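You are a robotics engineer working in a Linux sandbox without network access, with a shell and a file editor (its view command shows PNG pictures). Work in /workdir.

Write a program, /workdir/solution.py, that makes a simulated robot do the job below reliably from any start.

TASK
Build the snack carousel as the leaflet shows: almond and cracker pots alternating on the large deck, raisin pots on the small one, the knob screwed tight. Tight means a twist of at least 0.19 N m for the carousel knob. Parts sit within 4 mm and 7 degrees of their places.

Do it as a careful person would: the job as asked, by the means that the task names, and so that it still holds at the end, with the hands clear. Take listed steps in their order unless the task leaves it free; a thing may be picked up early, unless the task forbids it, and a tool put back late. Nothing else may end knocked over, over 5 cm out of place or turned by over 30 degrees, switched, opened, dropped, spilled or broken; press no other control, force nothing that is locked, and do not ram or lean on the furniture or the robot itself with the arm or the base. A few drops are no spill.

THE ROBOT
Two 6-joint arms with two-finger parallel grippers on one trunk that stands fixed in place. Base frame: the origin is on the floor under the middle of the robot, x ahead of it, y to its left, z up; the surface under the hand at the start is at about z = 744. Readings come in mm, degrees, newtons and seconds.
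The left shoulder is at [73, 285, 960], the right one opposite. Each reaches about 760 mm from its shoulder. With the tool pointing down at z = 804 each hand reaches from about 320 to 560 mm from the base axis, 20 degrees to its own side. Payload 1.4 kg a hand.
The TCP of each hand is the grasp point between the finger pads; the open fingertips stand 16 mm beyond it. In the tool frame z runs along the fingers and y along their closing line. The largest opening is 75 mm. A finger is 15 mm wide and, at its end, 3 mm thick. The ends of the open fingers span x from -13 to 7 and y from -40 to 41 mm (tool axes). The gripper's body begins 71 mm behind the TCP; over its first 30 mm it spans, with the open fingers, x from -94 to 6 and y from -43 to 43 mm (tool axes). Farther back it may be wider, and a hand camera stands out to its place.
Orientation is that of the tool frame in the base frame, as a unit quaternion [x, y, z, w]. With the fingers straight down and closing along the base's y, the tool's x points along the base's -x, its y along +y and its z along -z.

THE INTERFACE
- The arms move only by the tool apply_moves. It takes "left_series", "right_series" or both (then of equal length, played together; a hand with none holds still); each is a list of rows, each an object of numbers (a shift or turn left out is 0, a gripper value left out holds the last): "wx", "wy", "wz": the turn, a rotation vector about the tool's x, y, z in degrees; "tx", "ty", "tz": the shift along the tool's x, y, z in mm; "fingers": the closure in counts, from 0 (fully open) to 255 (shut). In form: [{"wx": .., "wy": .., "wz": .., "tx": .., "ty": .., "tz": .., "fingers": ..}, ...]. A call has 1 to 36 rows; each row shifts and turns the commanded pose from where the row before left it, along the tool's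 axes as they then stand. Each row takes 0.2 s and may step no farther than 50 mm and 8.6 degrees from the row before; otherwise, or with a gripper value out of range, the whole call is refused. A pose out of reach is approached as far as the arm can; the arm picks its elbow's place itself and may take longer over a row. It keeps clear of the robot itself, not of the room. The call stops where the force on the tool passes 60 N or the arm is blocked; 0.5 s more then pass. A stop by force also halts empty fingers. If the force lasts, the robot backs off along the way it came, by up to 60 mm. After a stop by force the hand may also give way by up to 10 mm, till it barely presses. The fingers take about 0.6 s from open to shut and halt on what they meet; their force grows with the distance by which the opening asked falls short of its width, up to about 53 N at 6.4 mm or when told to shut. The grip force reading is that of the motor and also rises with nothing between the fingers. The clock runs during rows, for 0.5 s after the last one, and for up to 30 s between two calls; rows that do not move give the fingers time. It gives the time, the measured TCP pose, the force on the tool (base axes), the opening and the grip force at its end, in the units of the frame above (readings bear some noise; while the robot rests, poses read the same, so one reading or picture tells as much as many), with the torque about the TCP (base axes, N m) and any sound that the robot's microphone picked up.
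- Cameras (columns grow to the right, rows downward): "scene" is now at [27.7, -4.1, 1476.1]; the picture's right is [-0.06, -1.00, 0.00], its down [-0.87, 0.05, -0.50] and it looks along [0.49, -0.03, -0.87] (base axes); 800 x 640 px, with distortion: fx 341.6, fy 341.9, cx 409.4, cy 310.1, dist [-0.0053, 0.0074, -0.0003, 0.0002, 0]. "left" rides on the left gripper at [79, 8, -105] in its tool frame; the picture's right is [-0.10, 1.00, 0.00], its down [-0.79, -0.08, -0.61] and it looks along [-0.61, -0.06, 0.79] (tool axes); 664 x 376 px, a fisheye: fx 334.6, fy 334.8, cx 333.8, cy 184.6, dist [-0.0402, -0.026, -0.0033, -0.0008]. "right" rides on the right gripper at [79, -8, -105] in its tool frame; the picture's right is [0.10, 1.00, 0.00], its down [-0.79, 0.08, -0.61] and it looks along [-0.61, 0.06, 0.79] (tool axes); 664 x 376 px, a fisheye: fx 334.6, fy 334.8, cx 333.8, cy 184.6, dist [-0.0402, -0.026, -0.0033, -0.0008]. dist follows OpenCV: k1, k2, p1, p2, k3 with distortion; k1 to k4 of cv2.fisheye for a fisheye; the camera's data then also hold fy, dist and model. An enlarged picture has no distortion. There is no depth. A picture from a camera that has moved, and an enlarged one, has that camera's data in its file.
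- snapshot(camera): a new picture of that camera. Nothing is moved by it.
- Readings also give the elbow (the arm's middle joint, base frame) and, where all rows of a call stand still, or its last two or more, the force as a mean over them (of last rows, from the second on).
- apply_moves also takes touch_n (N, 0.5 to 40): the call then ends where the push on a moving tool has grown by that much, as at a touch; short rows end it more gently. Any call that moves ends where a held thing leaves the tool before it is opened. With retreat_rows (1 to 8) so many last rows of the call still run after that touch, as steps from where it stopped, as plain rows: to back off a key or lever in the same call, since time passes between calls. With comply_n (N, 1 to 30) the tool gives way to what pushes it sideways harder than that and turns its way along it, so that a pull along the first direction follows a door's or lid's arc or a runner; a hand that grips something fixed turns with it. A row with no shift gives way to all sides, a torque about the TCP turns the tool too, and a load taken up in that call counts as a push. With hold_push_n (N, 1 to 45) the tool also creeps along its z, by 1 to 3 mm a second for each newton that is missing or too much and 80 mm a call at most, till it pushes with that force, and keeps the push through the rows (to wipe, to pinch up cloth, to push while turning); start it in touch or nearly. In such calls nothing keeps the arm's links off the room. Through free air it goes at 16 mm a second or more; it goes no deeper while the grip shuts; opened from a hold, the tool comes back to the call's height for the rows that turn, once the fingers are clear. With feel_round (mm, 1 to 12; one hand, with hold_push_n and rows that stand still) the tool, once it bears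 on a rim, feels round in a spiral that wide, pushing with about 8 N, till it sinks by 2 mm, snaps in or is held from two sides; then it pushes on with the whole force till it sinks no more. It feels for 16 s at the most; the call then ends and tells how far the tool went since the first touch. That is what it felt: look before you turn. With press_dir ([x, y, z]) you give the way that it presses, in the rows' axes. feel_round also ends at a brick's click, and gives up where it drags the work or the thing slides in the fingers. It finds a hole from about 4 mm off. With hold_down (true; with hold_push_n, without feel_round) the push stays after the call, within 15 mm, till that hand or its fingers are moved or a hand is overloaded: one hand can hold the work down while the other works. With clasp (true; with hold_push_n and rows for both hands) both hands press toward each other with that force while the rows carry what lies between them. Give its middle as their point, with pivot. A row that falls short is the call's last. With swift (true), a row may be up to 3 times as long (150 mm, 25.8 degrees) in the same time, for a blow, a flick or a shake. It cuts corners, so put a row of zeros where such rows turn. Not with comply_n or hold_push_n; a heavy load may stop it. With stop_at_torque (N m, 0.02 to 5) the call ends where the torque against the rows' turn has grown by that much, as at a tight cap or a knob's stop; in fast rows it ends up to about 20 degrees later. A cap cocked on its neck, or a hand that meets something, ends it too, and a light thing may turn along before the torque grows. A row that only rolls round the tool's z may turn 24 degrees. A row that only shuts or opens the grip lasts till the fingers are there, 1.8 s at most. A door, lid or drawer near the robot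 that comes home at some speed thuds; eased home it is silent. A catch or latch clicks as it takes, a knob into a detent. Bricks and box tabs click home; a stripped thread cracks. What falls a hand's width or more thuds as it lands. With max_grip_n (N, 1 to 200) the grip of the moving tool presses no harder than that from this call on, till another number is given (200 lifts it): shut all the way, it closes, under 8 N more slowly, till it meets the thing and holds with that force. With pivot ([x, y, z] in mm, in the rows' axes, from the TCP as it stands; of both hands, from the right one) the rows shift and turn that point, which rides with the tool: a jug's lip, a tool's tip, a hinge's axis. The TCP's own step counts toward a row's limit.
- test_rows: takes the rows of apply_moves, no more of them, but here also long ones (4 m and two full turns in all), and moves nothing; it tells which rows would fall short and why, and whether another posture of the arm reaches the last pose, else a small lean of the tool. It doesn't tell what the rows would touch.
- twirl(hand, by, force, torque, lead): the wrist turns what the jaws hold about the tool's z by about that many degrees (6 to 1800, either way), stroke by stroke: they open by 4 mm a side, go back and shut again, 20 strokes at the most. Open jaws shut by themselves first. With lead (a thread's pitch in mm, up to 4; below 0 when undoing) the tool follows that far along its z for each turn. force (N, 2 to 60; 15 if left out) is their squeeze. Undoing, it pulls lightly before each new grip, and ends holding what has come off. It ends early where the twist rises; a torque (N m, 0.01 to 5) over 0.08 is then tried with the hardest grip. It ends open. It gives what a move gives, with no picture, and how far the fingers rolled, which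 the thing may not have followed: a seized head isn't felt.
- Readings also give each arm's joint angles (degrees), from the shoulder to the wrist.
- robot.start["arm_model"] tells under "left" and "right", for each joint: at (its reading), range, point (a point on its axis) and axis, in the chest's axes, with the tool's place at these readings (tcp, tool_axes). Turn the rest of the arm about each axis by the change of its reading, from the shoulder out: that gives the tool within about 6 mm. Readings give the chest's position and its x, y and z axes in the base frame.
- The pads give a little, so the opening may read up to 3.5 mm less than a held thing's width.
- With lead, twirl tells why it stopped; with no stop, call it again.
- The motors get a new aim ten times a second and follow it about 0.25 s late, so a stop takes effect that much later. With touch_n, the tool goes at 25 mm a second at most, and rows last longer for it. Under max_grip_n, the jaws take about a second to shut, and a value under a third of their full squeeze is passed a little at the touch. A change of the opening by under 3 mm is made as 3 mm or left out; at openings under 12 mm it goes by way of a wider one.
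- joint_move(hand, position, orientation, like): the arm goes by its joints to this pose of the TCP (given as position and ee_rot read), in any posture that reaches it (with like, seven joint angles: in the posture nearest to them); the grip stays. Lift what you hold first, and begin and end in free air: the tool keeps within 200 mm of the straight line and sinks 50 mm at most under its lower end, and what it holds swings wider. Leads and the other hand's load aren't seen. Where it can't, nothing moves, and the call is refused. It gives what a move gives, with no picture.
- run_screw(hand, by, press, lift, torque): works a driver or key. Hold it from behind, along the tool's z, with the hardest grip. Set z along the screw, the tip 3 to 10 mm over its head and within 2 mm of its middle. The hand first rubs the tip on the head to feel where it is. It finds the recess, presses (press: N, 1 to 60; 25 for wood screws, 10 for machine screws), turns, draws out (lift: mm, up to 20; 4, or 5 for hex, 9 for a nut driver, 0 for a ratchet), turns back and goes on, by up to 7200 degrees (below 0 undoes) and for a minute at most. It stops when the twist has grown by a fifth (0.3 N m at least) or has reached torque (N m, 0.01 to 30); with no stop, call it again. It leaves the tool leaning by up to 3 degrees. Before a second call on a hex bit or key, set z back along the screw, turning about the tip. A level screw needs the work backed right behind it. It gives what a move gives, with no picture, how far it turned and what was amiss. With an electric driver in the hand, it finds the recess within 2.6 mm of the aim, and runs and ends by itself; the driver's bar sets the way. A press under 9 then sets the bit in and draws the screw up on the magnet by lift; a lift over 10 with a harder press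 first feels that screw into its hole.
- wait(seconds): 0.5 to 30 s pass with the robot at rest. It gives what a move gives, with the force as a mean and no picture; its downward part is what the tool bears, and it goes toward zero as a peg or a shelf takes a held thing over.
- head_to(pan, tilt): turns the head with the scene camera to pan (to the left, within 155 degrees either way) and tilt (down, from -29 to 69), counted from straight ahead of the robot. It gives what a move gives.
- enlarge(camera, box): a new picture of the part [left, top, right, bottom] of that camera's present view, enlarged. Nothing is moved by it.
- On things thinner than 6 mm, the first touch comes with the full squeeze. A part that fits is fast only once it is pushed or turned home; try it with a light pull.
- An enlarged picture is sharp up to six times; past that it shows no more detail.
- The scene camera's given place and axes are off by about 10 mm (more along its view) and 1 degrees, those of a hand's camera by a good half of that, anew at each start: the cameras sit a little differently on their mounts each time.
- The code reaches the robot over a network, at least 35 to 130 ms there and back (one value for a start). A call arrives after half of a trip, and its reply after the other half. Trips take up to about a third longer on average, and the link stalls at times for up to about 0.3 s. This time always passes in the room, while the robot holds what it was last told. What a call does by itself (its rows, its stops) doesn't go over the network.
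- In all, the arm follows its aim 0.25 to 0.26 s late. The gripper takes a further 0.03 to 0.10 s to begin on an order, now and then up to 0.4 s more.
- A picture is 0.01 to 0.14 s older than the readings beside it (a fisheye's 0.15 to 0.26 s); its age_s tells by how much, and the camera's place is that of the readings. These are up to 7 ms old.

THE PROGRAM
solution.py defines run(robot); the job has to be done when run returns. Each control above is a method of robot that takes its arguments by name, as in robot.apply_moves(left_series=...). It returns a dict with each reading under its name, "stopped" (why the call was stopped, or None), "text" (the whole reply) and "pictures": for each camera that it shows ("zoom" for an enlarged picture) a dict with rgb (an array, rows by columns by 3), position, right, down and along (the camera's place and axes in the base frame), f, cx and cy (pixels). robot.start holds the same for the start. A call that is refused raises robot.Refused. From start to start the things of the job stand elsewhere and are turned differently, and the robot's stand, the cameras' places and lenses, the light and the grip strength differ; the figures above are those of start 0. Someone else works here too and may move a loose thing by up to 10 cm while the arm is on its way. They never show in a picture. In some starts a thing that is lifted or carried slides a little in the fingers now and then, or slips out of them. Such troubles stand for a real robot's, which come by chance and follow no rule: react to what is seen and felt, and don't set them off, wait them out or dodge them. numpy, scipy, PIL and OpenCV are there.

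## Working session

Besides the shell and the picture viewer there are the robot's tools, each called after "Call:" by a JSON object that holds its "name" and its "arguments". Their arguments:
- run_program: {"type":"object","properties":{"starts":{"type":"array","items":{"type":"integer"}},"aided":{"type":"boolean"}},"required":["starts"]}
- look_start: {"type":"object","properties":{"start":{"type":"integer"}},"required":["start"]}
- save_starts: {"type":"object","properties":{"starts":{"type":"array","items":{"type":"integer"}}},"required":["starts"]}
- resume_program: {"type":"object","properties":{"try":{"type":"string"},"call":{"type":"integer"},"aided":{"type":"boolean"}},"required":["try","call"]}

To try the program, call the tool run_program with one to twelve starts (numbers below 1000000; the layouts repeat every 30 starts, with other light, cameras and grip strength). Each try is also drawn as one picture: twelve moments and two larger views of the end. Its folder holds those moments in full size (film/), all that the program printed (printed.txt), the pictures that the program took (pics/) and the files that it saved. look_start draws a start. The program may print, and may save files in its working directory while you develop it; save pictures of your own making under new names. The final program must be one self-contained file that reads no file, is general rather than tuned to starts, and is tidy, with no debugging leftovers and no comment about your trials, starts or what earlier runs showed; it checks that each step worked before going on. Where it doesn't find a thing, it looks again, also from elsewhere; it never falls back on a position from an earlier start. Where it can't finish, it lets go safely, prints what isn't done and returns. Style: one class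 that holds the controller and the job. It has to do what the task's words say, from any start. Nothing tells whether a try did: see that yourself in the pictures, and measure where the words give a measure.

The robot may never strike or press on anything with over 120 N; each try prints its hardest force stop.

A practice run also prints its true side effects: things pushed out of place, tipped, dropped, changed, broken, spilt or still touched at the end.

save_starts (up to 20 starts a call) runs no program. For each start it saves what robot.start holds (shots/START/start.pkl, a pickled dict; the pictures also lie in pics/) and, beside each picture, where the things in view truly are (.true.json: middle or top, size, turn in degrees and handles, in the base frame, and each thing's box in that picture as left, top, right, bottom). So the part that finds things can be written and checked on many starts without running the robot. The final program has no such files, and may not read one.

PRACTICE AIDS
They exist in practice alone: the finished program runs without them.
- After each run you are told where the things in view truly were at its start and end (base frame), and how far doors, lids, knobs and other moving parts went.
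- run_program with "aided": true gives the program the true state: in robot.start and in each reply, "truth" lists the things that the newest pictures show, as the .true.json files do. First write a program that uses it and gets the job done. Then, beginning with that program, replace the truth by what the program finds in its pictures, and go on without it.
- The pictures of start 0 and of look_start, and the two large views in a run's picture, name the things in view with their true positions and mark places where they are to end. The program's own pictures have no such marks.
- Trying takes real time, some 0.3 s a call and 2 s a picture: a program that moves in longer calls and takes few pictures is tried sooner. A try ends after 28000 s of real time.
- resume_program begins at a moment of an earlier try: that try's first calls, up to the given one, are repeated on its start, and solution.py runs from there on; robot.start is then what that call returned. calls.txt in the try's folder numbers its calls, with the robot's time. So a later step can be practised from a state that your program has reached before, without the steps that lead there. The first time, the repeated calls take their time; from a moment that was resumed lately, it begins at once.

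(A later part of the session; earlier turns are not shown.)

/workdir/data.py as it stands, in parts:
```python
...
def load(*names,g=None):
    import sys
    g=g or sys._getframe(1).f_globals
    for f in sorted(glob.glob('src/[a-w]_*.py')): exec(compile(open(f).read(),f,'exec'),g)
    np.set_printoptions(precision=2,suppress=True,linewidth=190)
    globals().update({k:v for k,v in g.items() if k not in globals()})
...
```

View /workdir/runs/030_start171/film.png

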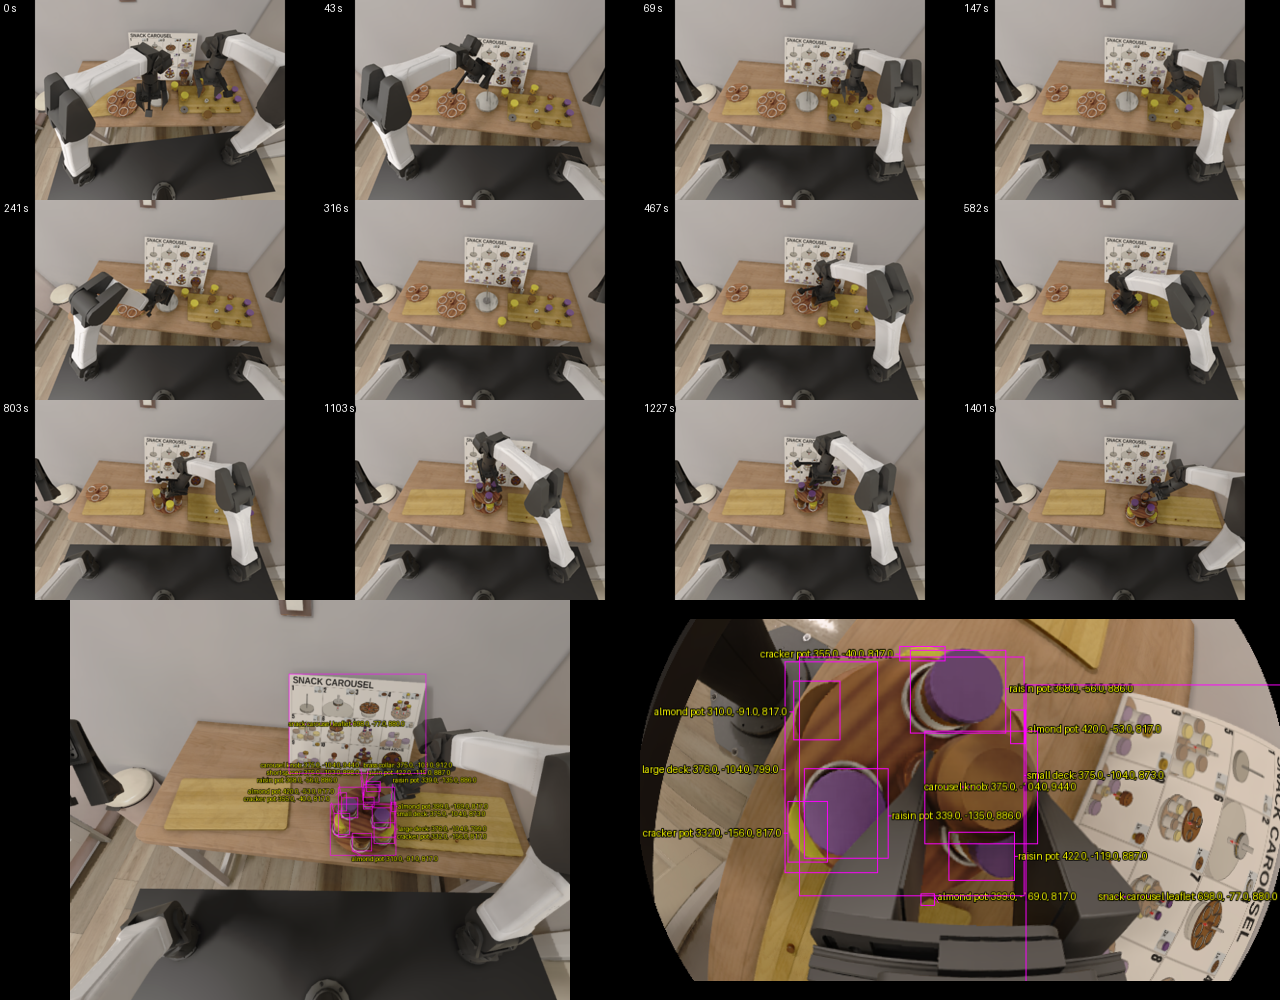

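```bash
cd /workdir && sed -n 40,320p src/a_kin.py
```

```text
    return frame(pose[:3, :3].T, -pose[:3, :3].T @ pose[:3, 3])


def carry(pose, points):
    """Points taken through a pose, or through each of many poses."""
    return np.asarray(points) @ np.swapaxes(pose[..., :3, :3], -1, -2) + (
        pose[:3, 3] if pose.ndim == 2 else pose[..., None, :3, 3])


def rotation(turn):
    """Rotation matrices from rotation vectors in degrees."""
    return Rotation.from_rotvec(np.radians(turn).reshape(-1, 3)).as_matrix().reshape(np.shape(turn) + (3,))


def spin(axis, degrees):
    return rotation(unit(axis) * np.asarray(degrees, float)[..., None])


def turn_of(rot):
    """Rotation vector in degrees."""
    return np.degrees(Rotation.from_matrix(rot).as_rotvec())


def turn_about(point, rot):
    return frame(rot, point - rot @ point)


def shifted(pose, by):
    return frame(pose[..., :3, :3], pose[..., :3, 3] + by)


def nudge(about, values):
    """The motion that turns about a point by a rotation vector (degrees) and then shifts."""
    return shifted(turn_about(about, rotation(values[3:6])), values[:3])


def difference(pose, other):
    """Shift and turn that lead from the other pose to this one."""
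    return np.concatenate([pose[..., :3, 3] - other[:3, 3], turn_of(pose[..., :3, :3] @ other[:3, :3].T)], -1)


def angle_between(a, b):
    return np.degrees(np.arccos(np.clip(np.sum(unit(a) * unit(b), -1), -1, 1)))


def aligning(a, b):
    """The shortest rotation that takes direction a to direction b."""
    axis = np.cross(unit(a), unit(b))
    if norm(axis) < 1e-9:
        return np.eye(3) if np.dot(a, b) > 0 else spin(across(a)[0], 180)
    return spin(axis, angle_between(a, b))


def across(axis):
    """Two unit vectors square to the axis and to each other."""
    first = unit(np.cross([0, 1.0, 0] if abs(axis[1]) < 0.9 else [0, 0, 1.0], axis))
    return first, np.cross(axis, first)


def blend(a, b, share):
    turn = Rotation.from_matrix(a[:3, :3].T @ b[:3, :3]).as_rotvec()
    return frame(a[:3, :3] @ Rotation.from_rotvec(turn * share).as_matrix(),
                 a[:3, 3] + share * (b[:3, 3] - a[:3, 3]))


def line_of_poses(a, b, step, step_degrees):
    count = max(norm(b[:3, 3] - a[:3, 3]) / step,
                norm(turn_of(a[:3, :3].T @ b[:3, :3])) / step_degrees)
    count = max(1, int(np.ceil(count - 1e-6)))
    return [blend(a, b, (i + 1) / count) for i in range(count)]


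# -------------------------------------------------------------------- arms


class Kinematics:
    """Closed-form kinematics of one arm. Joints: yaw, shoulder, elbow, wrist pitch, wrist yaw, roll."""

    def __init__(self, side, model, chest):
        point, axis = np.array(model["point"]) + chest, np.array(model["axis"])
        self.sign = 1.0 if side == "right" else -1.0
        self.limits = np.delete(np.array(model["range"]), 2, axis=0)
        self.base = np.append(point[0, :2], point[1, 2])
        self.shoulder = norm(point[1] - self.base)
        self.upper = norm(point[3] - point[1])
        self.fore = norm(point[4] - point[3])
        self.bend = np.radians(model["at"][3] - angle_between(point[3] - point[1], point[4] - point[3]))
        wrist = point[5] + axis[5] * np.dot(point[6] - point[5], axis[5])
        self.link = norm(wrist - point[4])
        self.wrist_in_tool = np.array(model["tool_axes"]) @ (wrist - chest - model["tcp"])

    def solve(self, poses):
        """Joint angles for many poses, and how far the elbow is from being stretched (degrees)."""
        rot, z = poses[:, :3, :3], poses[:, :3, 2]
        wrist = poses[:, :3, 3] + rot @ self.wrist_in_tool
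        yaw = np.arctan2(wrist[:, 1] - self.base[1], wrist[:, 0] - self.base[0])
        out = np.stack([np.cos(yaw), np.sin(yaw), 0 * yaw], 1)
        side = np.cross(UP, out)
        sideways = np.sum(z * side, 1)
        link = unit(z - sideways[:, None] * side)
        pitch = np.arctan2(np.sum(link * out, 1), link[:, 2]) % (2 * np.pi)
        knuckle = wrist - self.link * link - self.base
        ahead, high = np.sum(knuckle * out, 1) - self.shoulder, knuckle[:, 2]
        cosine = (ahead ** 2 + high ** 2 - self.upper ** 2 - self.fore ** 2) / (2 * self.upper * self.fore)
        fold = np.arccos(np.clip(cosine, -1, 0.94))
        lift = np.arctan2(ahead, high) - np.arctan2(self.fore * np.sin(fold), self.upper + self.fore * np.cos(fold))
        rest_x = np.cross(side, link)
        roll = np.arctan2(np.sum(np.cross(rest_x, rot[:, :, 0]) * z, 1), np.sum(rest_x * rot[:, :, 0], 1))
        joints = np.stack([self.sign * yaw, lift, fold + self.bend, pitch - lift - fold - self.bend,
                           np.pi / 2 - self.sign * np.arcsin(np.clip(sideways, -1, 1)), self.sign * roll], 1)
        return np.degrees(joints), np.degrees(fold) - 200 * np.maximum(cosine - 0.94, 0)

    def chain(self, joints):
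        """Tool poses for many joint angles, and the places of shoulder, elbow, knuckle, wrist and the wrist's motor."""
        yaw, lift, fold, pitch, swing, roll = np.radians(joints).T[..., None]
        out = np.hstack([np.cos(yaw), self.sign * np.sin(yaw), 0 * yaw])
        side = np.cross(UP, out)

        def ray(angle):
            return np.sin(angle) * out + np.cos(angle) * UP

        link = ray(lift + fold + pitch)
        rest_x = np.cross(side, link)
        steps = [self.shoulder * out, self.upper * ray(lift), self.fore * ray(lift + fold - self.bend), self.link * link, -68 * rest_x]
        places = self.base + np.cumsum(np.stack(steps, 1), 1)
        z = np.sin(swing) * link + self.sign * np.cos(swing) * side
        x = np.cos(roll) * rest_x + self.sign * np.sin(roll) * np.cross(z, rest_x)
        rot = np.stack([x, np.cross(z, x), z], 2)
        return frame(rot, places[:, 3] - rot @ self.wrist_in_tool), places

    def torques(self, joints, load):
        """What the weight of the links and of a load (kg) puts on the four middle joints, in N m."""
        poses, places = self.chain(joints)
        shoulder, elbow, knuckle, wrist, _ = places.transpose(1, 0, 2)
        x, _, z, tip = poses[:, :3].transpose(2, 0, 1)
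        side = unit(np.cross(UP, shoulder - self.base))
        masses = [(1.3, (shoulder + elbow) / 2), (1.0, (elbow + knuckle) / 2), (0.4, 0.3 * knuckle + 0.7 * wrist),
                  (1.1, wrist + 64 * z + 6 * x), (load, tip)]
        levers = np.stack([sum(mass * (place - places[:, i]) for mass, place in masses[i:]) for i in range(4)], 1)
        axes = np.stack([side, side, side, self.sign * unit(np.cross(side, z))], 1)
        return np.sum(np.cross(levers, -0.00981 * UP) * axes, 2)


class Arm:
    """What one arm reads and was told, with a model of how far it truly is from that.

    The model's values: shift and turn of the arm's base, joint offsets, sag per torque, play of the
    first joint, and shift and turn of the camera on its mount."""

    TYPICAL = np.r_[0, 0, 0, 0, -0.9, 0, 0, 0, 0.7, 0, 0, 0, 0.06, -0.1, 0.97, 1.35, -0.12, np.zeros(6)]
    SPREAD = np.r_[[15] * 3, [0.7] * 3, [1] * 3, [2.5] * 3, 0.1, 0.15, 0.4, 0.5, 0.06, [0.7] * 3, [0.2] * 3]
    WANDER = np.r_[np.zeros(6), [0.04] * 3, [0.08] * 3, np.zeros(11)]
    FRICTION = np.array([0.14, 0.3, 0.1, 0.07, 0.12, 0.17])  # Degrees by which each joint stops short.
    GIVE = np.array([0.716, 0.716, 5.73, 5.73])  # Degrees by which the four middle joints yield to 1 N m of a load.
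    BIAS_LIMITS = np.array([0.5, 0.8, 0.8, 3, 1.5, 1.5])

    def __init__(self, side, start):
        self.side = side
        self.kinematics = Kinematics(side, start["arm_model"][side], np.array(start["chest position"]))
        self.errors = self.TYPICAL.copy()
        self.angles = self.held = self.source = None
        self.slack = self.lead = self.bias = self.load = self.heft = self.drift = 0.0
        self.barred = np.zeros((0, 6))  # Joint angles at which the robot has halted the arm before its own body.
        self.read(start)
        self.command = self.reading
        self.mount = inverse(self.reading) @ View(start["pictures"][side]).pose

    def read(self, reply):
        self.reading = frame(Rotation.from_quat(reply[self.side + "_ee_rot"]).as_matrix(), reply[self.side + "_position"])
        self.width = reply[self.side + "_width"]
        self.torque = np.array(reply[self.side + "_wrist_torque"])
        self.force = np.array(reply[self.side + "_ft_force"])
        angles = np.delete(reply[self.side + "_joint angles"], 2)
        # The angles come rounded; the tool's pose gives the finer digits.
        poses = self.kinematics.chain(angles + 0.1 * np.eye(7, 6, -1))[0]
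        weights = np.array([1, 1, 1, 0.6, 0.6, 0.6])
        slopes = difference(poses[1:], poses[0]) / 0.1 * weights
        angles += np.linalg.solve(slopes @ slopes.T + 3 * np.eye(6), slopes @ (difference(self.reading, poses[0]) * weights))
        if self.angles is not None:
            self.slack = np.clip(self.slack + (angles[0] - self.angles[0]) / 0.11, -1, 1)
        self.angles = angles

    def adjust(self, change):
        self.errors = self.errors + change

    def deviation(self, joints, errors, slack):
        """How far the true joint angles lie from the read ones."""
        sag = errors[..., 12:16] * self.kinematics.torques(joints, self.load)
        return errors[..., 6:12] + np.column_stack([errors[..., 16] * slack + 0 * sag[:, 0], sag, 0 * sag[:, 0]])

    def cameras(self, angles, slack, errors):
        """True poses of the hand's camera at these readings, for many values of the model."""
        joints = angles + errors[:, 6:12]
        tools = self.kinematics.chain(angles + self.deviation(joints, errors, slack))[0]
        bases = shifted(turn_about(self.kinematics.base, rotation(errors[:, 3:6])), errors[:, :3])
        return bases @ tools @ frame(rotation(errors[:, 20:]) @ self.mount[:3, :3], self.mount[:3, 3] + errors[:, 17:20])

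    def camera(self, view):
        """The true pose of the camera for a view, and its slopes by the model's values."""
        poses = self.cameras(view.angles, view.slack, self.errors + 0.01 * np.eye(24, 23, -1))
        return poses[0], difference(poses[1:], poses[0]).T / 0.01

    @property
    def base(self):
        return nudge(self.kinematics.base, self.errors[:6])

    @property
    def lens(self):
        """The camera's true pose in the tool frame."""
        return nudge(self.mount[:3, 3], self.errors[17:]) @ self.mount

    @property
    def joints(self):
        return self.angles + self.deviation(self.angles[None] + self.errors[6:12], self.errors, self.slack)[0]

    @property
    def tool(self):
        return self.chain(self.joints[None])[0][0]

    @property
    def carried(self):
        """The held part as it is in the room."""
        return self.held.at(self.tool @ self.held.pose)

    def spans(self, part):
        """Whether the fingers stand as far apart as this part is wide."""
        return abs(self.width + 1 - part.girth) < 4

    def chain(self, joints):
        poses, places = self.kinematics.chain(joints)
        return self.base @ poses, carry(self.base, places)

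    def solve(self, poses):
        """True joint angles for true tool poses, and the room left to the nearest limit (degrees)."""
        joints, fold = self.kinematics.solve(inverse(self.base) @ poses)
        low, high = self.kinematics.limits.T
        offsets = self.errors[6:12]
        room = np.minimum(joints - low - np.maximum(offsets, 0), high + np.minimum(offsets, 0) - joints).min(1)
        return joints, np.minimum(room - 2, (fold - 22) / 2)

    def give(self, joints, load):
        """The degrees by which the joints yield to a load (kg)."""
        return np.pad(self.GIVE * (self.kinematics.torques(joints, load) - self.kinematics.torques(joints, 0))[0], 1)

    def learn(self, expected):
        """Puts what a move through free air has missed by down to the held part's weight, and half of the rest to the joints."""
        miss = self.angles - expected
        if self.held:
            give = self.give(self.angles[None], self.held.mass)
            extra = np.clip(give @ miss / (give @ give + 1.7), 0.3 - self.heft, 2.3 - self.heft)
            self.heft, miss = self.heft + extra, miss - extra * give
        self.bias = np.clip(self.bias - miss / 2, -self.BIAS_LIMITS, self.BIAS_LIMITS)

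    def nearest_joints(self, tools):
        """True joint angles for these poses. Where a joint meets its limit, the tool keeps its place and leans a little."""
        limits = (self.kinematics.limits + [1.5, -1.5]).T + self.errors[6:12]
        leaning = frame(self.chain(np.clip(self.solve(tools)[0], *limits))[0][:, :3, :3], tools[:, :3, 3])
        joints = np.clip(self.solve(leaning)[0], *limits)
        reached = self.chain(joints)[0]
        if norm((reached - tools)[:, :3, 3]).max() > 20 or angle_between(reached[:, :3, 2], tools[:, :3, 2]).max() > 12:
            raise Trouble("that is out of the arm's reach")
        return joints

    def commands(self, tools, press=0):
        """The poses to ask for so that the tool truly goes through these, pressing down with so many newtons,
        and the angles to expect at the end."""
        path, limits = self.nearest_joints(np.array(tools)), (self.kinematics.limits + [0.5, -0.5]).T
        aim, asked, rate = self.angles, [], 0.3 if press or self.load < 0 else 0.09
        for joints in path[:, None]:
            self.load += np.clip((self.heft * self.held.mass if self.held else 0) - press / 9.81 - self.load, -rate, rate)
            last, aim = aim, (joints - self.deviation(joints, self.errors, self.slack))[0]
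            self.lead = np.clip(self.lead + 4 * (aim - last), -self.FRICTION, self.FRICTION)
            asked.append(aim + self.lead + self.bias - self.give(joints, self.load))
        return self.kinematics.chain(np.clip(asked, *limits))[0], aim
```

```bash
cd /workdir && cat src/e_plan.py; cat src/x_rec.py; sed -n 565,602p runs/030_start171/calls.txt | tr '\n' ';'
```

```text
# ---------------------------------------------------------------- planning

FAR = 30.0  # A clearance beyond this many mm is of no interest.
AROUND = np.arange(0, 360, 7.5)
# Where a part may be held: height on its axis, the tool's z at that point, and a cost.
POT_HOLDS = [(53, 2, 0), (54, 8, 0.5), (42, 4, 0.4), (42, 10, 0.9), (30, 8, 1), (14, 8, 1.5)]
HOLDS = {
    "almond pot": POT_HOLDS,
    "cracker pot": POT_HOLDS,
    "raisin pot": [(39, 2, 0), (40, 8, 0.5), (30, 4, 0.4), (30, 10, 0.9), (20, 8, 1), (10, 8, 1.5)],
    "bearing": [(6, 8, 0), (6, 10.5, 0), (6, 12.5, 0.6), (8.3, 12.5, 1.2)],
    "collar": [(4.7, 9, 0), (4.7, 11.8, 0), (4.7, 13.3, 0.6), (7.3, 13.3, 1.2)],
    "short spacer": [(9, 7.5, 0), (9, 10, 0.3), (9, 12.5, 1)],
    "long spacer": [(27, 4, 0), (29, 8, 0.3), (31, 11, 1), (20, 8, 0.7)],
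    "knob": [(27, 3, 0), (27, 8, 0.4), (27, 11, 1)],
    "large deck": [(26, 3, 0), (28, 8, 0.7)],
    "small deck": [(24, 4, 0), (25, 8, 0.7)],
}


class Room:
    """What an arm has to keep clear of: parts, furniture and the balls that fill the other arm."""

    # The robot's trunk, mast and shoulders: middles and half sizes.
    BODY = [((66, 0, 800), (106, 460, 97)), ((-20, 0, 1200), (50, 55, 350)), *(((72, y, 950), (63, 60, 65)) for y in (-285, 285))]

    def __init__(self, parts, furniture, boxes=(), balls=None):
        self.parts, self.balls, self.boxes = parts, balls, [*furniture.boxes, *boxes]
        self.floors, self.pegs = [furniture.table, furniture.board], furniture.pegs

    def clearance(self, arm, joints, balls):
        """For each set of joint angles, the gap between the nearest thing and the arm with these balls on its tool."""
        body = [(arm.base @ frame(pos=middle), half) for middle, half in self.BODY]
        gaps = [self.gaps(body, *arm_balls(arm, some, balls)) for some in np.array_split(joints, 1 + len(joints) // 200)]
        return np.minimum(np.concatenate(gaps), 2 * (cdist(joints, arm.barred).min(1, initial=99) - 12))

    def gaps(self, body, middles, radii):
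        """For each set of balls, the gap to the nearest thing. Fingertips may come close to table and board."""
        points, sizes = middles.reshape(-1, 3), np.tile(radii, len(middles))
        gaps, low = np.full(len(points), FAR), points[:, 2] - sizes < TABLE + FAR
        ground = np.min([box_distance(floor, points[low]) for floor in self.floors], 0) - sizes[low]
        gaps[low] = np.min([ground + 4 * np.clip(ground * 5, -1, 1) * (sizes[low] < 3),
                            *(box_distance(peg, points[low]) - sizes[low] for peg in self.pegs)], 0)
        for boxes, near in (self.boxes, slice(None)), (body, np.flatnonzero(points[:, 0] - sizes < 240)):
            for box in boxes:
                gaps[near] = np.minimum(gaps[near], box_distance(box, points[near]) - sizes[near])
        if self.balls:
            gaps = np.minimum(gaps, (cdist(points, self.balls[0]) - self.balls[1] - 45).min(1) - sizes)
        lengths = np.sum(points ** 2, 1)
        for part in self.parts:
            reach = np.hypot(part.radius, part.height / 2) + sizes + FAR
            near = np.flatnonzero(lengths - 2 * points @ part.middle + part.middle @ part.middle < reach ** 2)
            gaps[near] = np.minimum(gaps[near], part.distance(points[near]) - sizes[near])
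        return (gaps - np.clip(sizes / 4 - 1, 0, 3)).reshape(middles.shape[:2]).min(1)


def box_distance(box, points):
    outside = np.abs(carry(inverse(box[0]), points)) - box[1]
    return norm(np.maximum(outside, 0)) + np.minimum(outside.max(-1), 0)


def load_balls(held):
    """Balls along the rims and flanks of a held part. A deck sags and sways: it gets larger ones, also across its plate."""
    points = np.vstack(list(held.rims()))
    if held.kind in DECKS:
        points = np.vstack([points, (points[::3] + held.core) / 2])
    return np.pad(points, ((0, 0), (0, 1)), constant_values=15 if held.kind in DECKS else 3)


def grip_on(part, lean, height, depth):
    """The tool's pose in the part's frame."""
    rot = spin([0, 1, 0], 180 + lean)
    return frame(rot, height * part.scale * UP - rot @ [depth / 4 - 3, 0, depth])


def grips_for(part):
    """Grips that lean off the part's axis by any angle, and their costs."""
    choices = list(itertools.product(range(-175, 181, 5), HOLDS[part.kind]))
    return (np.array([grip_on(part, lean, *hold[:2]) for lean, hold in choices]),
            np.array([hold[2] + min(abs(lean), 60) / 40 for lean, hold in choices]))


def tools_around(part, grips):
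    """Tool poses for each grip at each angle round the part's axis."""
    return (part.pose @ frame(spin(UP, AROUND)) @ grips[:, None]).reshape(-1, 4, 4)


def way_out(tools):
    """The direction along which open fingers come to a part and leave it: between upward and their own length."""
    closing = tools[..., :3, 1]
    return unit(2 * (UP - closing[..., 2:] * closing) - tools[..., :3, 2])


def strain(arm, room, balls, *stages):
    """The cost of having the tool at each of these poses in every stage; infinite where it cannot be there."""
    cost, alive = np.zeros((2, len(stages[0]))), np.arange(len(stages[0]))
    for tools in stages:
        joints, leeway = arm.solve(tools[alive])
        fit = leeway > 0
        fit[fit] = room.clearance(arm, joints[fit], balls[::-9]) > 0
        alive, joints, leeway = alive[fit], joints[fit], leeway[fit]
        clearance = room.clearance(arm, joints, balls)
        cost[:, alive] = np.maximum(cost[:, alive], [3 / (leeway + 1.5), 8 / (np.maximum(clearance, 0) + 0.7)])
        alive = alive[clearance > 0]
    total = np.full(len(stages[0]), np.inf)
    total[alive] = cost[:, alive].sum(0)
    return total


def opening_for(part, gap):
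    return min(part.girth + 2 * gap, 75.0)


def taking_costs(arm, room, part, grips):
    tools = tools_around(part, grips)
    stages = [shifted(tools, distance * way_out(tools)) for distance in (0, 10, 22, 40)]
    return strain(arm, room, hand_balls(arm, opening_for(part, 6)), *stages).reshape(len(grips), -1)


def setting_costs(arm, room, goal, grips, entry):
    """Costs of lowering a part by `entry` mm to its goal, and how far above the goal the hand has to let go."""
    tools, balls = tools_around(goal, grips), hand_balls(arm, opening_for(goal, 5))
    cost = strain(arm, room, balls, shifted(tools, (entry + 20) * UP), shifted(tools, entry * UP))
    best, short = np.full(len(tools), np.inf), np.zeros(len(tools))
    for height in np.linspace(entry, 0, 2 + int(entry / 8))[1:]:
        alive = np.isfinite(cost)
        cost[alive] = np.maximum(cost[alive], strain(arm, room, balls, shifted(tools[alive], height * UP)))
        if height < max(1, entry - 40):
            better = cost + height / 12 < best
            best[better], short[better] = cost[better] + height / 12, height
    return best.reshape(len(grips), -1), short.reshape(len(grips), -1)


def placing(arm, room, goal, entry):
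    """The cost of lowering the held part to a goal, its best turn about its axis, and how far short it is let go.
    A grip that has come out a little deep is put up with."""
    for lift in 0, 2, 4:
        (costs,), (short,) = setting_costs(arm, room, goal.at(shifted(goal.pose, lift * UP)), inverse(arm.held.pose)[None], entry)
        if np.isfinite(costs.min()):
            break
    return costs.min() + 3 * lift, AROUND[costs.argmin()], short[costs.argmin()]


def longest_stroke(arm, room, knob, grips):
    """The grip that turns the knob farthest in one stroke, placed where the stroke begins, and its degrees."""
    tools = tools_around(knob, grips)
    balls = hand_balls(arm, opening_for(knob, 10)) + [0, 0, 0, 4]
    free = strain(arm, room, balls, shifted(tools, 3 * UP), shifted(tools, -8 * UP)).reshape(len(grips), -1) < 3
    runs = np.cumprod([np.roll(free, i, 1) for i in range(21)], 0).sum(0)
    i, j = np.unravel_index(np.argmax(runs - 8 * grips[:, 2, 2, None] * (runs > 6)), runs.shape)
    return frame(spin(UP, AROUND[j])) @ grips[i], (runs[i, j] - 1) * AROUND[1]


class Planner:
    """Finds the cheapest way to get a part to a seat, or else out of the way, with stops to grip it anew."""

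    REGRIP = 5

    def __init__(self, arms, room, stops, seat=None, entry=0):
        self.room, self.stops, self.seat = room, stops, seat
        self.grips, self.grip_costs = grips_for(seat or stops[0])
        # For each arm and grip: where to carry the part, and the cost from there on.
        self.targets = {arm: np.full(len(self.grips), seat) for arm in arms}
        self.onward = {arm: setting_costs(arm, room, seat, self.grips, entry)[0].min(1) if seat
                       else np.full(len(self.grips), np.inf) for arm in arms}

    @cached_property
    def stop_costs(self):
        return [{arm: taking_costs(arm, self.room, stop, self.grips).min(1) for arm in self.onward} for stop in self.stops]

    def allow_another_stop(self):
        leaving = [min(np.min(costs[arm] + self.grip_costs + onward) for arm, onward in self.onward.items())
                   if self.seat else 0 for costs in self.stop_costs]
        for stop, costs, cost in zip(self.stops, self.stop_costs, leaving):
            for arm, onward in self.onward.items():
                total = costs[arm] + cost + self.REGRIP * (1 + (stop.tilt > 45))
                self.targets[arm][total < onward] = stop
                np.minimum(onward, total, out=onward)

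    def best(self, parts):
        """The arm, the part, the grip on it and where to carry it; None if there is no way."""
        ways = [(arm, part, shape, taking_costs(arm, self.room, shape, self.grips) + self.grip_costs[:, None]
                 + norm(part.middle - (self.seat or part).middle) / 400)
                for arm in self.onward for part in parts
                for shape in ([part, part.flipped] if part.kind in WASHERS and part.tilt > 45 else [part])]
        for stops in range(5):
            arm, part, shape, taking = min(ways, key=lambda way: np.min(way[3] + self.onward[way[0]][:, None]))
            total = taking + self.onward[arm][:, None]
            if total.min() < 10 * (stops + 1):
                i, j = np.unravel_index(total.argmin(), total.shape)
                print(' plan', arm.side, part.kind, part.middle.round(), 'tilt %.0f lean %d hold %d cost %.1f take %.1f stops %d' % (shape.tilt, i // len(HOLDS[part.kind]) * 5 - 175, i % len(HOLDS[part.kind]), total[i, j], taking[i, j], stops), 'seat' if self.targets[arm][i] is self.seat else (self.targets[arm][i].middle.round(), self.targets[arm][i].axis))  #D
                part.pose = shape.pose
                return arm, part, frame(spin(UP, AROUND[j])) @ self.grips[i], self.targets[arm][i]
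            self.allow_another_stop()
        return None


def outlooks(arm, room, view, points, count, leans, random):
    """Joint angles, unlike one another, at which a hand's camera with this view shows all the points best."""
    turns = random.uniform([-170, leans[0], -30], [170, leans[1], 30], (6000, 3)).T
    rots = spin(UP, turns[0]) @ spin([0, 1, 0], 180 - turns[1]) @ spin([1, 0, 0], turns[2])
    sights = arm.mount[:3, 3] + random.uniform(200, 420, (len(rots), 1)) * unit([-0.4, 0, 1])
    tools = frame(rots, random.choice(points, len(rots)) - np.einsum("nij,nj->ni", rots, sights))
    tools = tools[strain(arm, room, hand_balls(arm, 75) + [0, 0, 0, 25], tools) < 1.5]
    joints, cameras = arm.solve(tools)[0], tools @ arm.mount
    detail = np.array([view.shows(points, 15, camera) * (300 * sights[:, 2] / norm(sights) ** 2) ** 2
                       for camera in cameras for sights in [camera[:3, 3] - points]])
    seen, novelty, chosen = np.zeros(len(points)), np.ones(len(tools)), []
    for _ in range(min(count, len(tools))):
        best = np.argmax((1 - np.exp(-detail)) @ np.exp(-seen) * novelty)
        seen += detail[best]
        novelty = np.minimum(novelty, np.sqrt(norm((joints - joints[best]) / [50, 60, 80, 70, 70, 90])))
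        chosen.append(joints[best])
    return sorted(chosen, key=lambda angles: angles[5])


def share_hidden(points, eyes, middles, radii):
    """For each eye, the share of the points that these balls hide."""
    sights, reaches = points - eyes[:, None], middles - eyes[:, None]
    along = unit(sights) @ reaches.transpose(0, 2, 1)
    return ((norm(reaches)[:, None] ** 2 - along ** 2 < radii ** 2) & (along < norm(sights)[..., None])).any(2).mean(1)


def vantages(arm, room, part, closing):
    """Joint angles at which a hand's camera sees, from two sides, a part that the other hand holds along this line."""
    bearings, leans, extras = np.mgrid[-120:121:8, 6:63:8, 0:181:30].reshape(3, -1)
    rots = spin(UP, bearings) @ spin([0, 1, 0], 180 - leans)
    sights = arm.mount[:3, 3] + (200 + part.radius + extras)[:, None] * unit([-0.55, 0, 1])
    tools = frame(rots, part.middle - np.einsum("nij,nj->ni", rots, sights))
    costs = (strain(arm, room, hand_balls(arm, 75) + [0, 0, 0, 15], tools) + extras / 100 + abs(leans - 34) / 30
             + 2 * (rots[..., 1] @ closing) ** 2)
    tools, bearings, costs = (values[costs.argsort()[:500]] for values in (tools, bearings, costs))
    costs += 6 * share_hidden(np.vstack(list(part.rims()))[::3], (tools @ arm.mount)[:, :3, 3], *room.balls) ** 2
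    joints, apart = arm.solve(tools)[0], np.clip(arm.kinematics.sign * (bearings - bearings[:, None]), 0, 50)
    for _ in range(4):
        totals = costs[:, None] + costs - apart / 16
        if np.isinf(totals.min()):
            break
        chosen = joints[list(np.unravel_index(totals.argmin(), totals.shape))]
        cut_off = [goal for goal in chosen if route(arm, room, hand_balls(arm, 75) + [0, 0, 0, 10], goal) is None]
        if not cut_off:
            return chosen
        costs[cdist(joints, cut_off).min(1) < 40] = np.inf
    return []


def low_way(arm, room, balls, ends):
    """Joint angles that carry a part as low over the table, and as far from its edge, as is practical."""
    tools = arm.chain(ends)[0]
    start, end = (tools @ arm.held.pose)[:, :3, 3]
    count = 3 + int(max(norm((end - start)[:2]) / 16, np.abs(ends[1] - ends[0]).max() / 8))
    tools = arm.chain(np.linspace(*ends, count))[0]
    heights, sides = np.arange(TABLE + 18, max(start[2], end[2], TABLE + 110) + 50, 14), np.arange(-4, 5) * 24
    places = (np.linspace(start, end, count)[:, None, None] * [1, 1, 0] + heights[:, None] * UP
              + sides[:, None, None] * unit(np.cross(UP, end - start)))

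    def solve(stations, points):
        rots = tools[stations, :3, :3]
        return arm.solve(frame(rots, points - rots @ arm.held.pose[:3, 3]).reshape(-1, 4, 4))

    joints, leeway = solve(np.arange(count)[:, None, None], places)
    clearance, points = np.full(len(joints), -10.0), places.reshape(-1, 3)
    clearance[leeway > -1] = room.clearance(arm, joints[leeway > -1], balls[::-2])
    from_edge = -box_distance(room.floors[0], points * [1, 1, 0] + (TABLE - 120) * UP)
    costs = (4 + (points[:, 2] - TABLE) / 30 - from_edge / 40 + np.maximum(18 - clearance, 0) ** 2).reshape(places.shape[:3])
    moves = np.mgrid[-1:2, -1:2, -1:2].T.transpose(2, 1, 0, 3)
    cell, goal = (np.array([i, 4, np.abs(heights - point[2]).argmin()]) for i, point in ((0, start), (count - 1, end)))
    to_go = np.full(costs.shape, 1e9)
    for _ in range(sum(costs.shape) * 2):
        to_go = ndimage.grey_erosion(to_go, structure=-3 * norm(moves), mode="constant", cval=1e9) + costs
        to_go[tuple(goal)] = 0
    cells, to_go = [cell], np.pad(to_go, 1, constant_values=1e9)
    while (cell != goal).any():
        cell = min(cell + moves.reshape(-1, 3), key=lambda near: to_go[tuple(near + 1)] + 3 * norm(near - cells[-1]))
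        cells.append(cell)
    cells = np.array(cells).T
    path = np.vstack([ends[0], solve(cells[0], places[tuple(cells)])[0][1:-1], ends[1]])
    return (path[:-2] + 2 * path[1:-1] + path[2:]) / 4


def route(arm, room, balls, goal):
    """Joint angles along a short, clear way from where the arm is to the goal; None if there is none."""
    ends = np.stack([arm.joints, goal])
    tools = arm.chain(ends)[0]
    end_gaps = room.clearance(arm, ends, balls)
    low, high = arm.kinematics.limits.T + arm.errors[6:12]

    def via(poses):
        return np.clip(arm.solve(poses)[0], low + 3, high - 3)

    inward = unit((arm.kinematics.base - tools[:, :3, 3]) * [1, 1, 0])
    dodges = np.array(list(itertools.product(itertools.product((0, 30, 70, 120, 180), (0, 60, 130)), repeat=2)))
    detours = [via(shifted(tools, dodge[:, :1] * UP + dodge[:, 1:] * inward)) for dodge in dodges[norm(dodges).sum(1).argsort()]]
    random = np.random.default_rng(0)
    for first, last in [via(shifted(tools, random.normal([-20, 0, 80], 45, (2, 3)))) for _ in range(60)]:
        detours.append([first, (first + last) / 2 + random.normal([0, -15, 0, 0, 0, 0], 10).clip(-20, 20), last])
    choices = [(low_way(arm, room, balls, ends), 10)] if arm.held else []
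    choices += [(detour, 22) for detour in detours]
    best, best_slack = None, -np.inf
    for detour, gap in choices:
        corners = [ends[0], *np.clip(detour, low + 2, high - 2), ends[1]]
        path = np.vstack([np.linspace(a, b, 2 + int(norm((b - a) * [1, 1, 0.8, 0.5, 0.4, 0.25]))) for a, b in zip(corners, corners[1:])])
        gone = np.r_[0, np.cumsum(norm(np.diff(arm.chain(path)[0][:, :3, 3], axis=0)))]
        wanted = np.minimum(np.minimum(end_gaps[0] + 0.15 * gone, end_gaps[1] + 0.15 * (gone[-1] - gone)) - 3, gap)
        slack = np.min(room.clearance(arm, path, balls) - wanted)
        if slack > best_slack:
            best, best_slack = path, slack
        if slack > 0:
            break
    if arm.held and gap > 10 or best_slack < 0: print('   route gap', gap, 'slack %.1f' % best_slack, end_gaps)  #D
    return best if best_slack > -8 else None


def paced(poses, step, step_degrees):
    """Poses picked along a path, a row apart, starting and ending gently."""
    turns = norm(turn_of(np.swapaxes(poses[:-1, :3, :3], 1, 2) @ poses[1:, :3, :3]))
    gone = np.r_[0, np.cumsum(np.maximum(norm(np.diff(poses[:, :3, 3], axis=0)) / step, turns / step_degrees) + 1e-9)]
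    count = int(np.ceil(gone[-1] + min(1.7, gone[-1])))
    pace = np.minimum(np.minimum(np.arange(count) + 1, count - np.arange(count)) * 0.4, 1)
    marks = np.interp(np.cumsum(pace) / pace.sum() * gone[-1], gone, np.arange(len(gone)))
    return [blend(poses[i], poses[i + 1], mark - i) for mark in marks for i in [min(int(mark), len(poses) - 2)]]


import pickle, time, traceback
np.set_printoptions(precision=1,suppress=True,linewidth=170)
class Rec:
    def __init__(s,robot):
        s.r=robot; s.start=robot.start; s.Refused=robot.Refused; s.log=[('start',{},s.strip(robot.start))]; s.misses=[]; s.t=0; s.states={}; s.views={}
    def strip(s,r):
        o=dict(r); o['pictures']={c:{k:v for k,v in p.items() if k!='rgb'} for c,p in r.get('pictures',{}).items()}; return o
    def __getattr__(s,n):
        def f(**k):
            r=getattr(s.r,n)(**k); s.log.append((n,k,s.strip(r))); s.t=r.get('t',s.t)
            for l in r['text'].split('\n'):
                if l and not r.get('pictures') and not l.startswith(('t:','left_','right_','left joints','right joints','chest','head','scene','zoom','Picture','picture','truth','stops so far')): print('   !! call',len(s.log)-1,l[:90],r.get('left_position'),r.get('right_position'),s.t)
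            return r
        return f
    def held(s,x,views,part,arm,seen):
        h=part.at(inverse(arm.tool)@part.pose); t=''
        for view,ok in zip(views,seen):
            view.pose=view.carrier.camera(view)[0]; e=Edges.of(view,part,3,x.scene.parts); t+=' %d%s%.2f/%.1f'%(view.n,'-+'[ok],support([e]),e.share_in_view)
            s.views[view.n]=(view.pose,[(p.kind,p.pose.copy(),p.scale) for p in x.scene.parts+[part]],np.packbits(view.blocked))
        print('   hold'+t,h.middle-arm.held.middle,difference(h.pose,arm.held.pose)[3:])
    def keep(s,x):
        S=x.scene; things=[S.estimate,S.head,*x.arms,*S.parts]; P=lambda p:p and (p.kind,p.pose.copy(),p.scale)
        s.states[len(s.log)-1]=copy.deepcopy(dict(arms=[{**{k:v for k,v in vars(a).items() if k!='kinematics'},'held':P(a.held),'source':P(a.source)} for a in x.arms],head=S.head.pose,scale=S.scale,cov=S.estimate.covariance,
            owners=[things.index(o) for o in S.estimate.owners],furniture={k:v for k,v in vars(S.furniture).items() if k!='view'},**{k:[P(p) for p in getattr(S,k)] for k in('loose','stack','pots')}))
    def save(s): pickle.dump(s.log,open('log.pkl','wb')); pickle.dump(dict(states=s.states,misses=s.misses,views=s.views),open('state.pkl','wb'))
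def restore(x,d):
    S=x.scene=Scene.__new__(Scene); S.head=Head(d['head']); S.estimate=Estimate(d['scale']); S.furniture=Furniture.__new__(Furniture); vars(S.furniture).update(d['furniture']); S.last_seen={}
    for k in('loose','stack','pots'): setattr(S,k,[Part(*p) for p in d[k]])
    for a,v in zip(x.arms,d['arms']): vars(a).update(v); a.held=v['held'] and Part(*v['held']); a.source=v.get('source') and Part(*v['source']); a.heft=a.heft or 1
    S.foot=S.stack[0]; things=[S.estimate,S.head,*x.arms,*S.parts]; S.estimate.owners=[things[i] for i in d['owners']]; S.estimate.covariance=d['cov']
def spy(rec):
    obs=Scene.observe
    def observe(S,view,H=(),**k):
        a=view.carrier; H=list(H)
        if not isinstance(a,Arm) or not rec.states: return obs(S,view,H,**k)
        near=min(S.parts,key=lambda p:p.distance(a.tool[:3,3])); b=near.top-a.tool[:3,3]; ok=obs(S,view,H,**k)
        E=[(p,Edges.of(view,p,3,S.parts+H)) for p in S.parts]; low=min([(support([e]),p.kind) for p,e in E if e.share_in_view>.7 and e.trust.sum()>15],default=(1,''))
        print('   see',view.n,'-+'[ok],near.kind,'%.2f/%.2f'%(support([dict(E)[near]]),dict(E)[near].share_in_view),near.top-a.tool[:3,3]-b,'low %.2f %s'%low if low[0]<.6 else '')
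        rec.views[view.n]=(view.pose,[(p.kind,p.pose.copy(),p.scale) for p in S.parts+H],np.packbits(view.blocked)); return ok
    Scene.observe=observe
RESUME=None
def run(robot):
    robot=Rec(robot); spy(robot); t=time.time()
    if RESUME: robot.start=RESUME['start']
    x=CarouselBuilder(robot)
    if RESUME:
        restore(x,RESUME['state']); x.survey=lambda*a:0
    try: x.build()
    except Exception: print(traceback.format_exc())
    if x.scene: robot.keep(x)
    robot.save(); print(' '*2400); print('END t',robot.t,'real %.0f cpu %.0f'%(time.time()-t,time.process_time()))
565 1156.4 s wait;566 1156.4 s snapshot;567 1163.3 s apply_moves;568 1164.3 s wait;569 1164.4 s snapshot;570 1165.8 s apply_moves;571 1167.6 s apply_moves;572 1170.4 s apply_moves;573 1171.7 s apply_moves;574 1178.8 s apply_moves;575 1179.5 s apply_moves;576 1180.6 s wait;577 1180.6 s enlarge;578 1184.1 s apply_moves;579 1185.2 s wait;580 1185.2 s enlarge;581 1188.7 s apply_moves;582 1189.7 s wait;583 1189.8 s enlarge;584 1193.1 s apply_moves;585 1196.1 s apply_moves;586 1196.8 s apply_moves;587 1197.6 s apply_moves;588 1198.4 s apply_moves;589 1200.2 s apply_moves;590 1201.7 s apply_moves;591 1202.5 s apply_moves;592 1204.5 s apply_moves;593 1207.7 s apply_moves;594 1209.1 s apply_moves;595 1210.1 s joint_move;596 1211.6 s apply_moves;597 1213.2 s apply_moves;598 1214.3 s wait;599 1214.3 s enlarge;600 1217.8 s apply_moves;601 1218.8 s wait;602 1218.9 s enlarge;
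```

```bash
cd /workdir && cat mock2.py mock.py off.py; ls -d runs/02[3-9]*; python3 -c "
import pickle
s=pickle.load(open('runs/029_start141/log.pkl','rb'))[0][2]
print(s['arm_model']['right']['range'])"; grep -h "first" runs/02[5-9]*/printed.txt
```

```text
"""mock2.py RUN [call]: whole job on the surveyed scene, perfect robot, no vision"""
import sys; from off import *
import mock
class M(mock.Mock):
    def __init__(s,x):
        s.x=x; s.g=globals(); s.start=x.robot.start; s.s={k:v for k,v in s.start.items() if k!='pictures'}; s.n=s.t=0
        s.K={a.side:a.kinematics for a in x.arms}; s.T={a.side:a.command for a in x.arms}
        for a in x.arms: s.apply_moves(**{a.side+'_series':[dict.fromkeys(('tx','ty','tz','wx','wy','wz'),0)]})
    def joint_move(s,**k): return s.out()
    def apply_moves(s,**k):
        mock.Mock.apply_moves(s,**k); s.n-=1
        for a in s.x.arms:
            h=a.side; q=s.K[h].solve(s.T[h][None])[0]; q=q[0]+np.pad(a.GIVE*(s.K[h].torques(q,a.load)-s.K[h].torques(q,0))[0],1); T=s.K[h].chain(q[None])[0][0]
            s.s[h+'_position']=list(T[:3,3]); s.s[h+'_ee_rot']=list(Rotation.from_matrix(T[:3,:3]).as_quat()); s.s[h+'_joint angles']=list(np.insert(q,2,0))
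        return s.out()
def go(run,call=None):
    x=state(run,call); m=M(x); x.robot=Rec(m); x.robot.keep=lambda x:0; x.survey=lambda*a:0
    for a in x.arms: a.drift=0
    Arm.spans=lambda a,p:True; Estimate.observe=lambda*a,**k:True
    blank=View(x.robot.start['pictures']['left'],x.left); blank.blocked[:]=1
    x.hand_view=x.look=lambda*a:blank; x.confirm=x.look_again=x.find_knob=lambda*a:0; x.head_view=lambda:blank
    def check(arm,base):
        n=len(x.watch(arm))
        if n<2: print('FEW VIEWS',arm.held.kind,n)
        return True
    x.check_hold=check
    peck=x.peck; x.peck=lambda a,r,o,t=False:peck(a,r,o,t)*(norm(o)<5.4)
    def stroke(arm,tool,deg,p):
        x.scene.stack[-1].pose=shifted(x.scene.stack[-1].pose,-8*UP); CarouselBuilder.stroke(x,arm,tool,deg,p); return deg,True
    x.stroke=stroke
    t=time.time(); x.build(); print('MOCK',run,m.n,'calls %.0f s, cpu %.0f'%(m.t,time.time()-t))
if __name__=='__main__': go(sys.argv[1],*map(int,sys.argv[2:]))
import pickle,numpy as np
from scipy.spatial.transform import Rotation
class Mock:
    class Refused(Exception): pass
    def __init__(s,g,start):
        s.g=g; s.start=pickle.load(open(f'shots/{start}/start.pkl','rb')); s.s={k:v for k,v in s.start.items() if k!='pictures'}; s.n=0; s.t=0
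        s.K={h:g['Kinematics'](h,s.start['arm_model'][h],np.array(s.start['chest position'])) for h in('left','right')}
        s.T={h:g['frame'](Rotation.from_quat(s.start[h+'_ee_rot']).as_matrix(),s.start[h+'_position']) for h in s.K}
    def out(s,**k): s.n+=1; return {**s.s,'text':'','stopped':None,'pictures':{},'t':s.t,**k}
    def wait(s,seconds): s.t+=seconds; return s.out()
    def head_to(s,**k): return s.out()
    def snapshot(s,camera): return s.out(pictures={camera:s.start['pictures'][camera]})
    def enlarge(s,camera,box): return s.out(pictures={'zoom':s.start['pictures'][camera]})
    def apply_moves(s,**k):
        g=s.g
        for h in s.K:
            rows=k.get(h+'_series',[]); assert len(rows)<=36
            for r in rows:
                t=np.array([r[a] for a in('tx','ty','tz')]); w=np.array([r[a] for a in('wx','wy','wz')]); assert g['norm'](t)<=50 and g['norm'](w)<=8.6,(t,w)
                s.T[h]=s.T[h]@g['frame'](g['rotation'](w),t); q,f=s.K[h].solve(s.T[h][None]); q=q[0]; s.t+=.2
                if (q<s.K[h].limits[:,0]).any() or (q>s.K[h].limits[:,1]).any() or f[0]<10: print('MOCK limit',h,q,f)
                if 'fingers' in r: assert 0<=r['fingers']<=255; s.s[h+'_width']=75*(1-r['fingers']/255)
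                s.s[h+'_position']=list(s.T[h][:3,3]); s.s[h+'_ee_rot']=list(Rotation.from_matrix(s.T[h][:3,:3]).as_quat()); s.s[h+'_joint angles']=list(np.insert(q,2,0))
        s.t+=.5; return s.out()
if __name__=='__main__':
    import sys,os; g={}; exec(compile(open('solution.py').read(),'/workdir/solution.py','exec'),g); m=Mock(g,int(sys.argv[1]))
    g['Estimate'].observe=lambda *a,**k:True; g['fit_mount']=lambda v,m:(m,1); os.chdir('/tmp'); g['run'](m); print(m.n,'calls',m.t,'s')
"""offline helper: x=state(run,call)"""
from data import *; load()
import time
exec(open('src/x_rec.py').read())
def state(run,call=None):
    run='runs/'+run; L=pickle.load(open(run+'/log.pkl','rb')); st=dict(L[0][2]); st['pictures']={c:pic(run+f'/pics/000_{c}.png') for c in('left','right','scene')}
    class R: start=st
    x=CarouselBuilder(R); S=pickle.load(open(run+'/state.pkl','rb'))['states']; restore(x,S[min(S) if call is None else call]); return x
runs/024_start110
runs/024_start113
runs/024_start35
runs/024_start40
runs/024_start49
runs/024_start82
runs/024_start96
runs/025_start0
runs/026_start0
runs/027_start121
runs/027_start122
runs/027_start123
runs/027_start124
runs/027_start127
runs/027_start139
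runs/027_start140
runs/027_start143
runs/028_start121
runs/028_start128
runs/028_start129
runs/028_start131
runs/028_start132
runs/028_start133
runs/028_start134
runs/028_start135
runs/029_start137
runs/029_start138
runs/029_start141
runs/029_start144
runs/029_start145
runs/029_start147
runs/029_start148
runs/029_start149
[[-148.0, 173.0], [-88.0, 118.0], [0.0, 0.0], [2.0, 175.0], [-88.0, 88.0], [2.0, 178.0], [-118.0, 118.0]]
   first 52.49851783595062 105.0
   first 37.49901903113158 75.0
   first 52.49771006651582 105.0
   first 52.49871127909867 105.0
   first 52.49934719153069 105.0
   first 37.49971816989569 75.0
   !! call 427 the right tool went since the first touch: [-1.1, -0.1, -71.8] [213.0, 337.2, 1162.2] [473.9, 75.6, 881.4] 853.3
   first 104.99876706824205 135.0
   first 44.99657410862858 97.5
   first 37.49996354115402 75.0
   first 44.99727318568634 97.5
   first 44.99850940084309 97.5
   first 52.49169889218285 120.0
   first 37.4998541549717 75.0
   first 37.49915476159512 82.5
   first 74.99862049711868 150.0
   first 52.498717988695546 97.5
   first 52.498298456754554 105.0
   first 67.49730323314654 135.0
   first 44.99898654309226 90.0
   !! call 481 the right tool went since the first touch: [-0.6, -1.0, -56.8] [218.2, 341.5, 1168.0] [563.3, 34.5, 875.1] 953.0
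   first 37.49996020050736 75.0
   first 59.99165508065013 120.0
   first 44.999658472648946 90.0
   first 74.99792793354959 150.0
```

```bash
cd /workdir && ls runs/030_start171/pics | grep json | sort -n | tail -28 | tr '\n' ' '; cat runs/030_start171/pics/632_zoom.json; cat mont.py
```

```text
567_zoom.json 570_zoom.json 573_zoom.json 585_right.json 588_right.json 597_zoom.json 600_zoom.json 603_zoom.json 614_right.json 618_right.json 626_zoom.json 629_zoom.json 632_zoom.json 649_zoom.json 652_zoom.json 655_zoom.json 662_zoom.json 665_zoom.json 668_zoom.json 677_zoom.json 681_zoom.json 684_zoom.json 690_zoom.json 693_zoom.json 696_zoom.json 709_zoom.json 712_zoom.json 716_zoom.json {"position": [316.3, 247.1, 1103.4], "right": [0.9067, 0.4107, 0.0959], "down": [0.0212, -0.2716, 0.9622], "along": [0.4212, -0.8704, -0.255], "f": 583.1, "cx": 292.9, "cy": 422.9, "age_s": 0.216}import sys
from PIL import Image, ImageDraw
# mont.py cols width files...
cols=int(sys.argv[1]); w=int(sys.argv[2]); fs=sys.argv[3:]
ims=[Image.open(f).convert('RGB') for f in fs]
ims=[i.resize((w,int(i.height*w/i.width)),Image.LANCZOS) for i in ims]
rows=[ims[i:i+cols] for i in range(0,len(ims),cols)]
H=sum(max(i.height for i in r) for r in rows)
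W=Image.new('RGB',(w*cols,H)); y=0;k=0
d=ImageDraw.Draw(W)
for r in rows:
    for j,i in enumerate(r):
        W.paste(i,(j*w,y)); d.text((j*w+3,y+3),fs[k].replace('runs/','').replace('pics/','')[-30:],fill=(255,0,255)); k+=1
    y+=max(i.height for i in r)
W.save('m.png')
```

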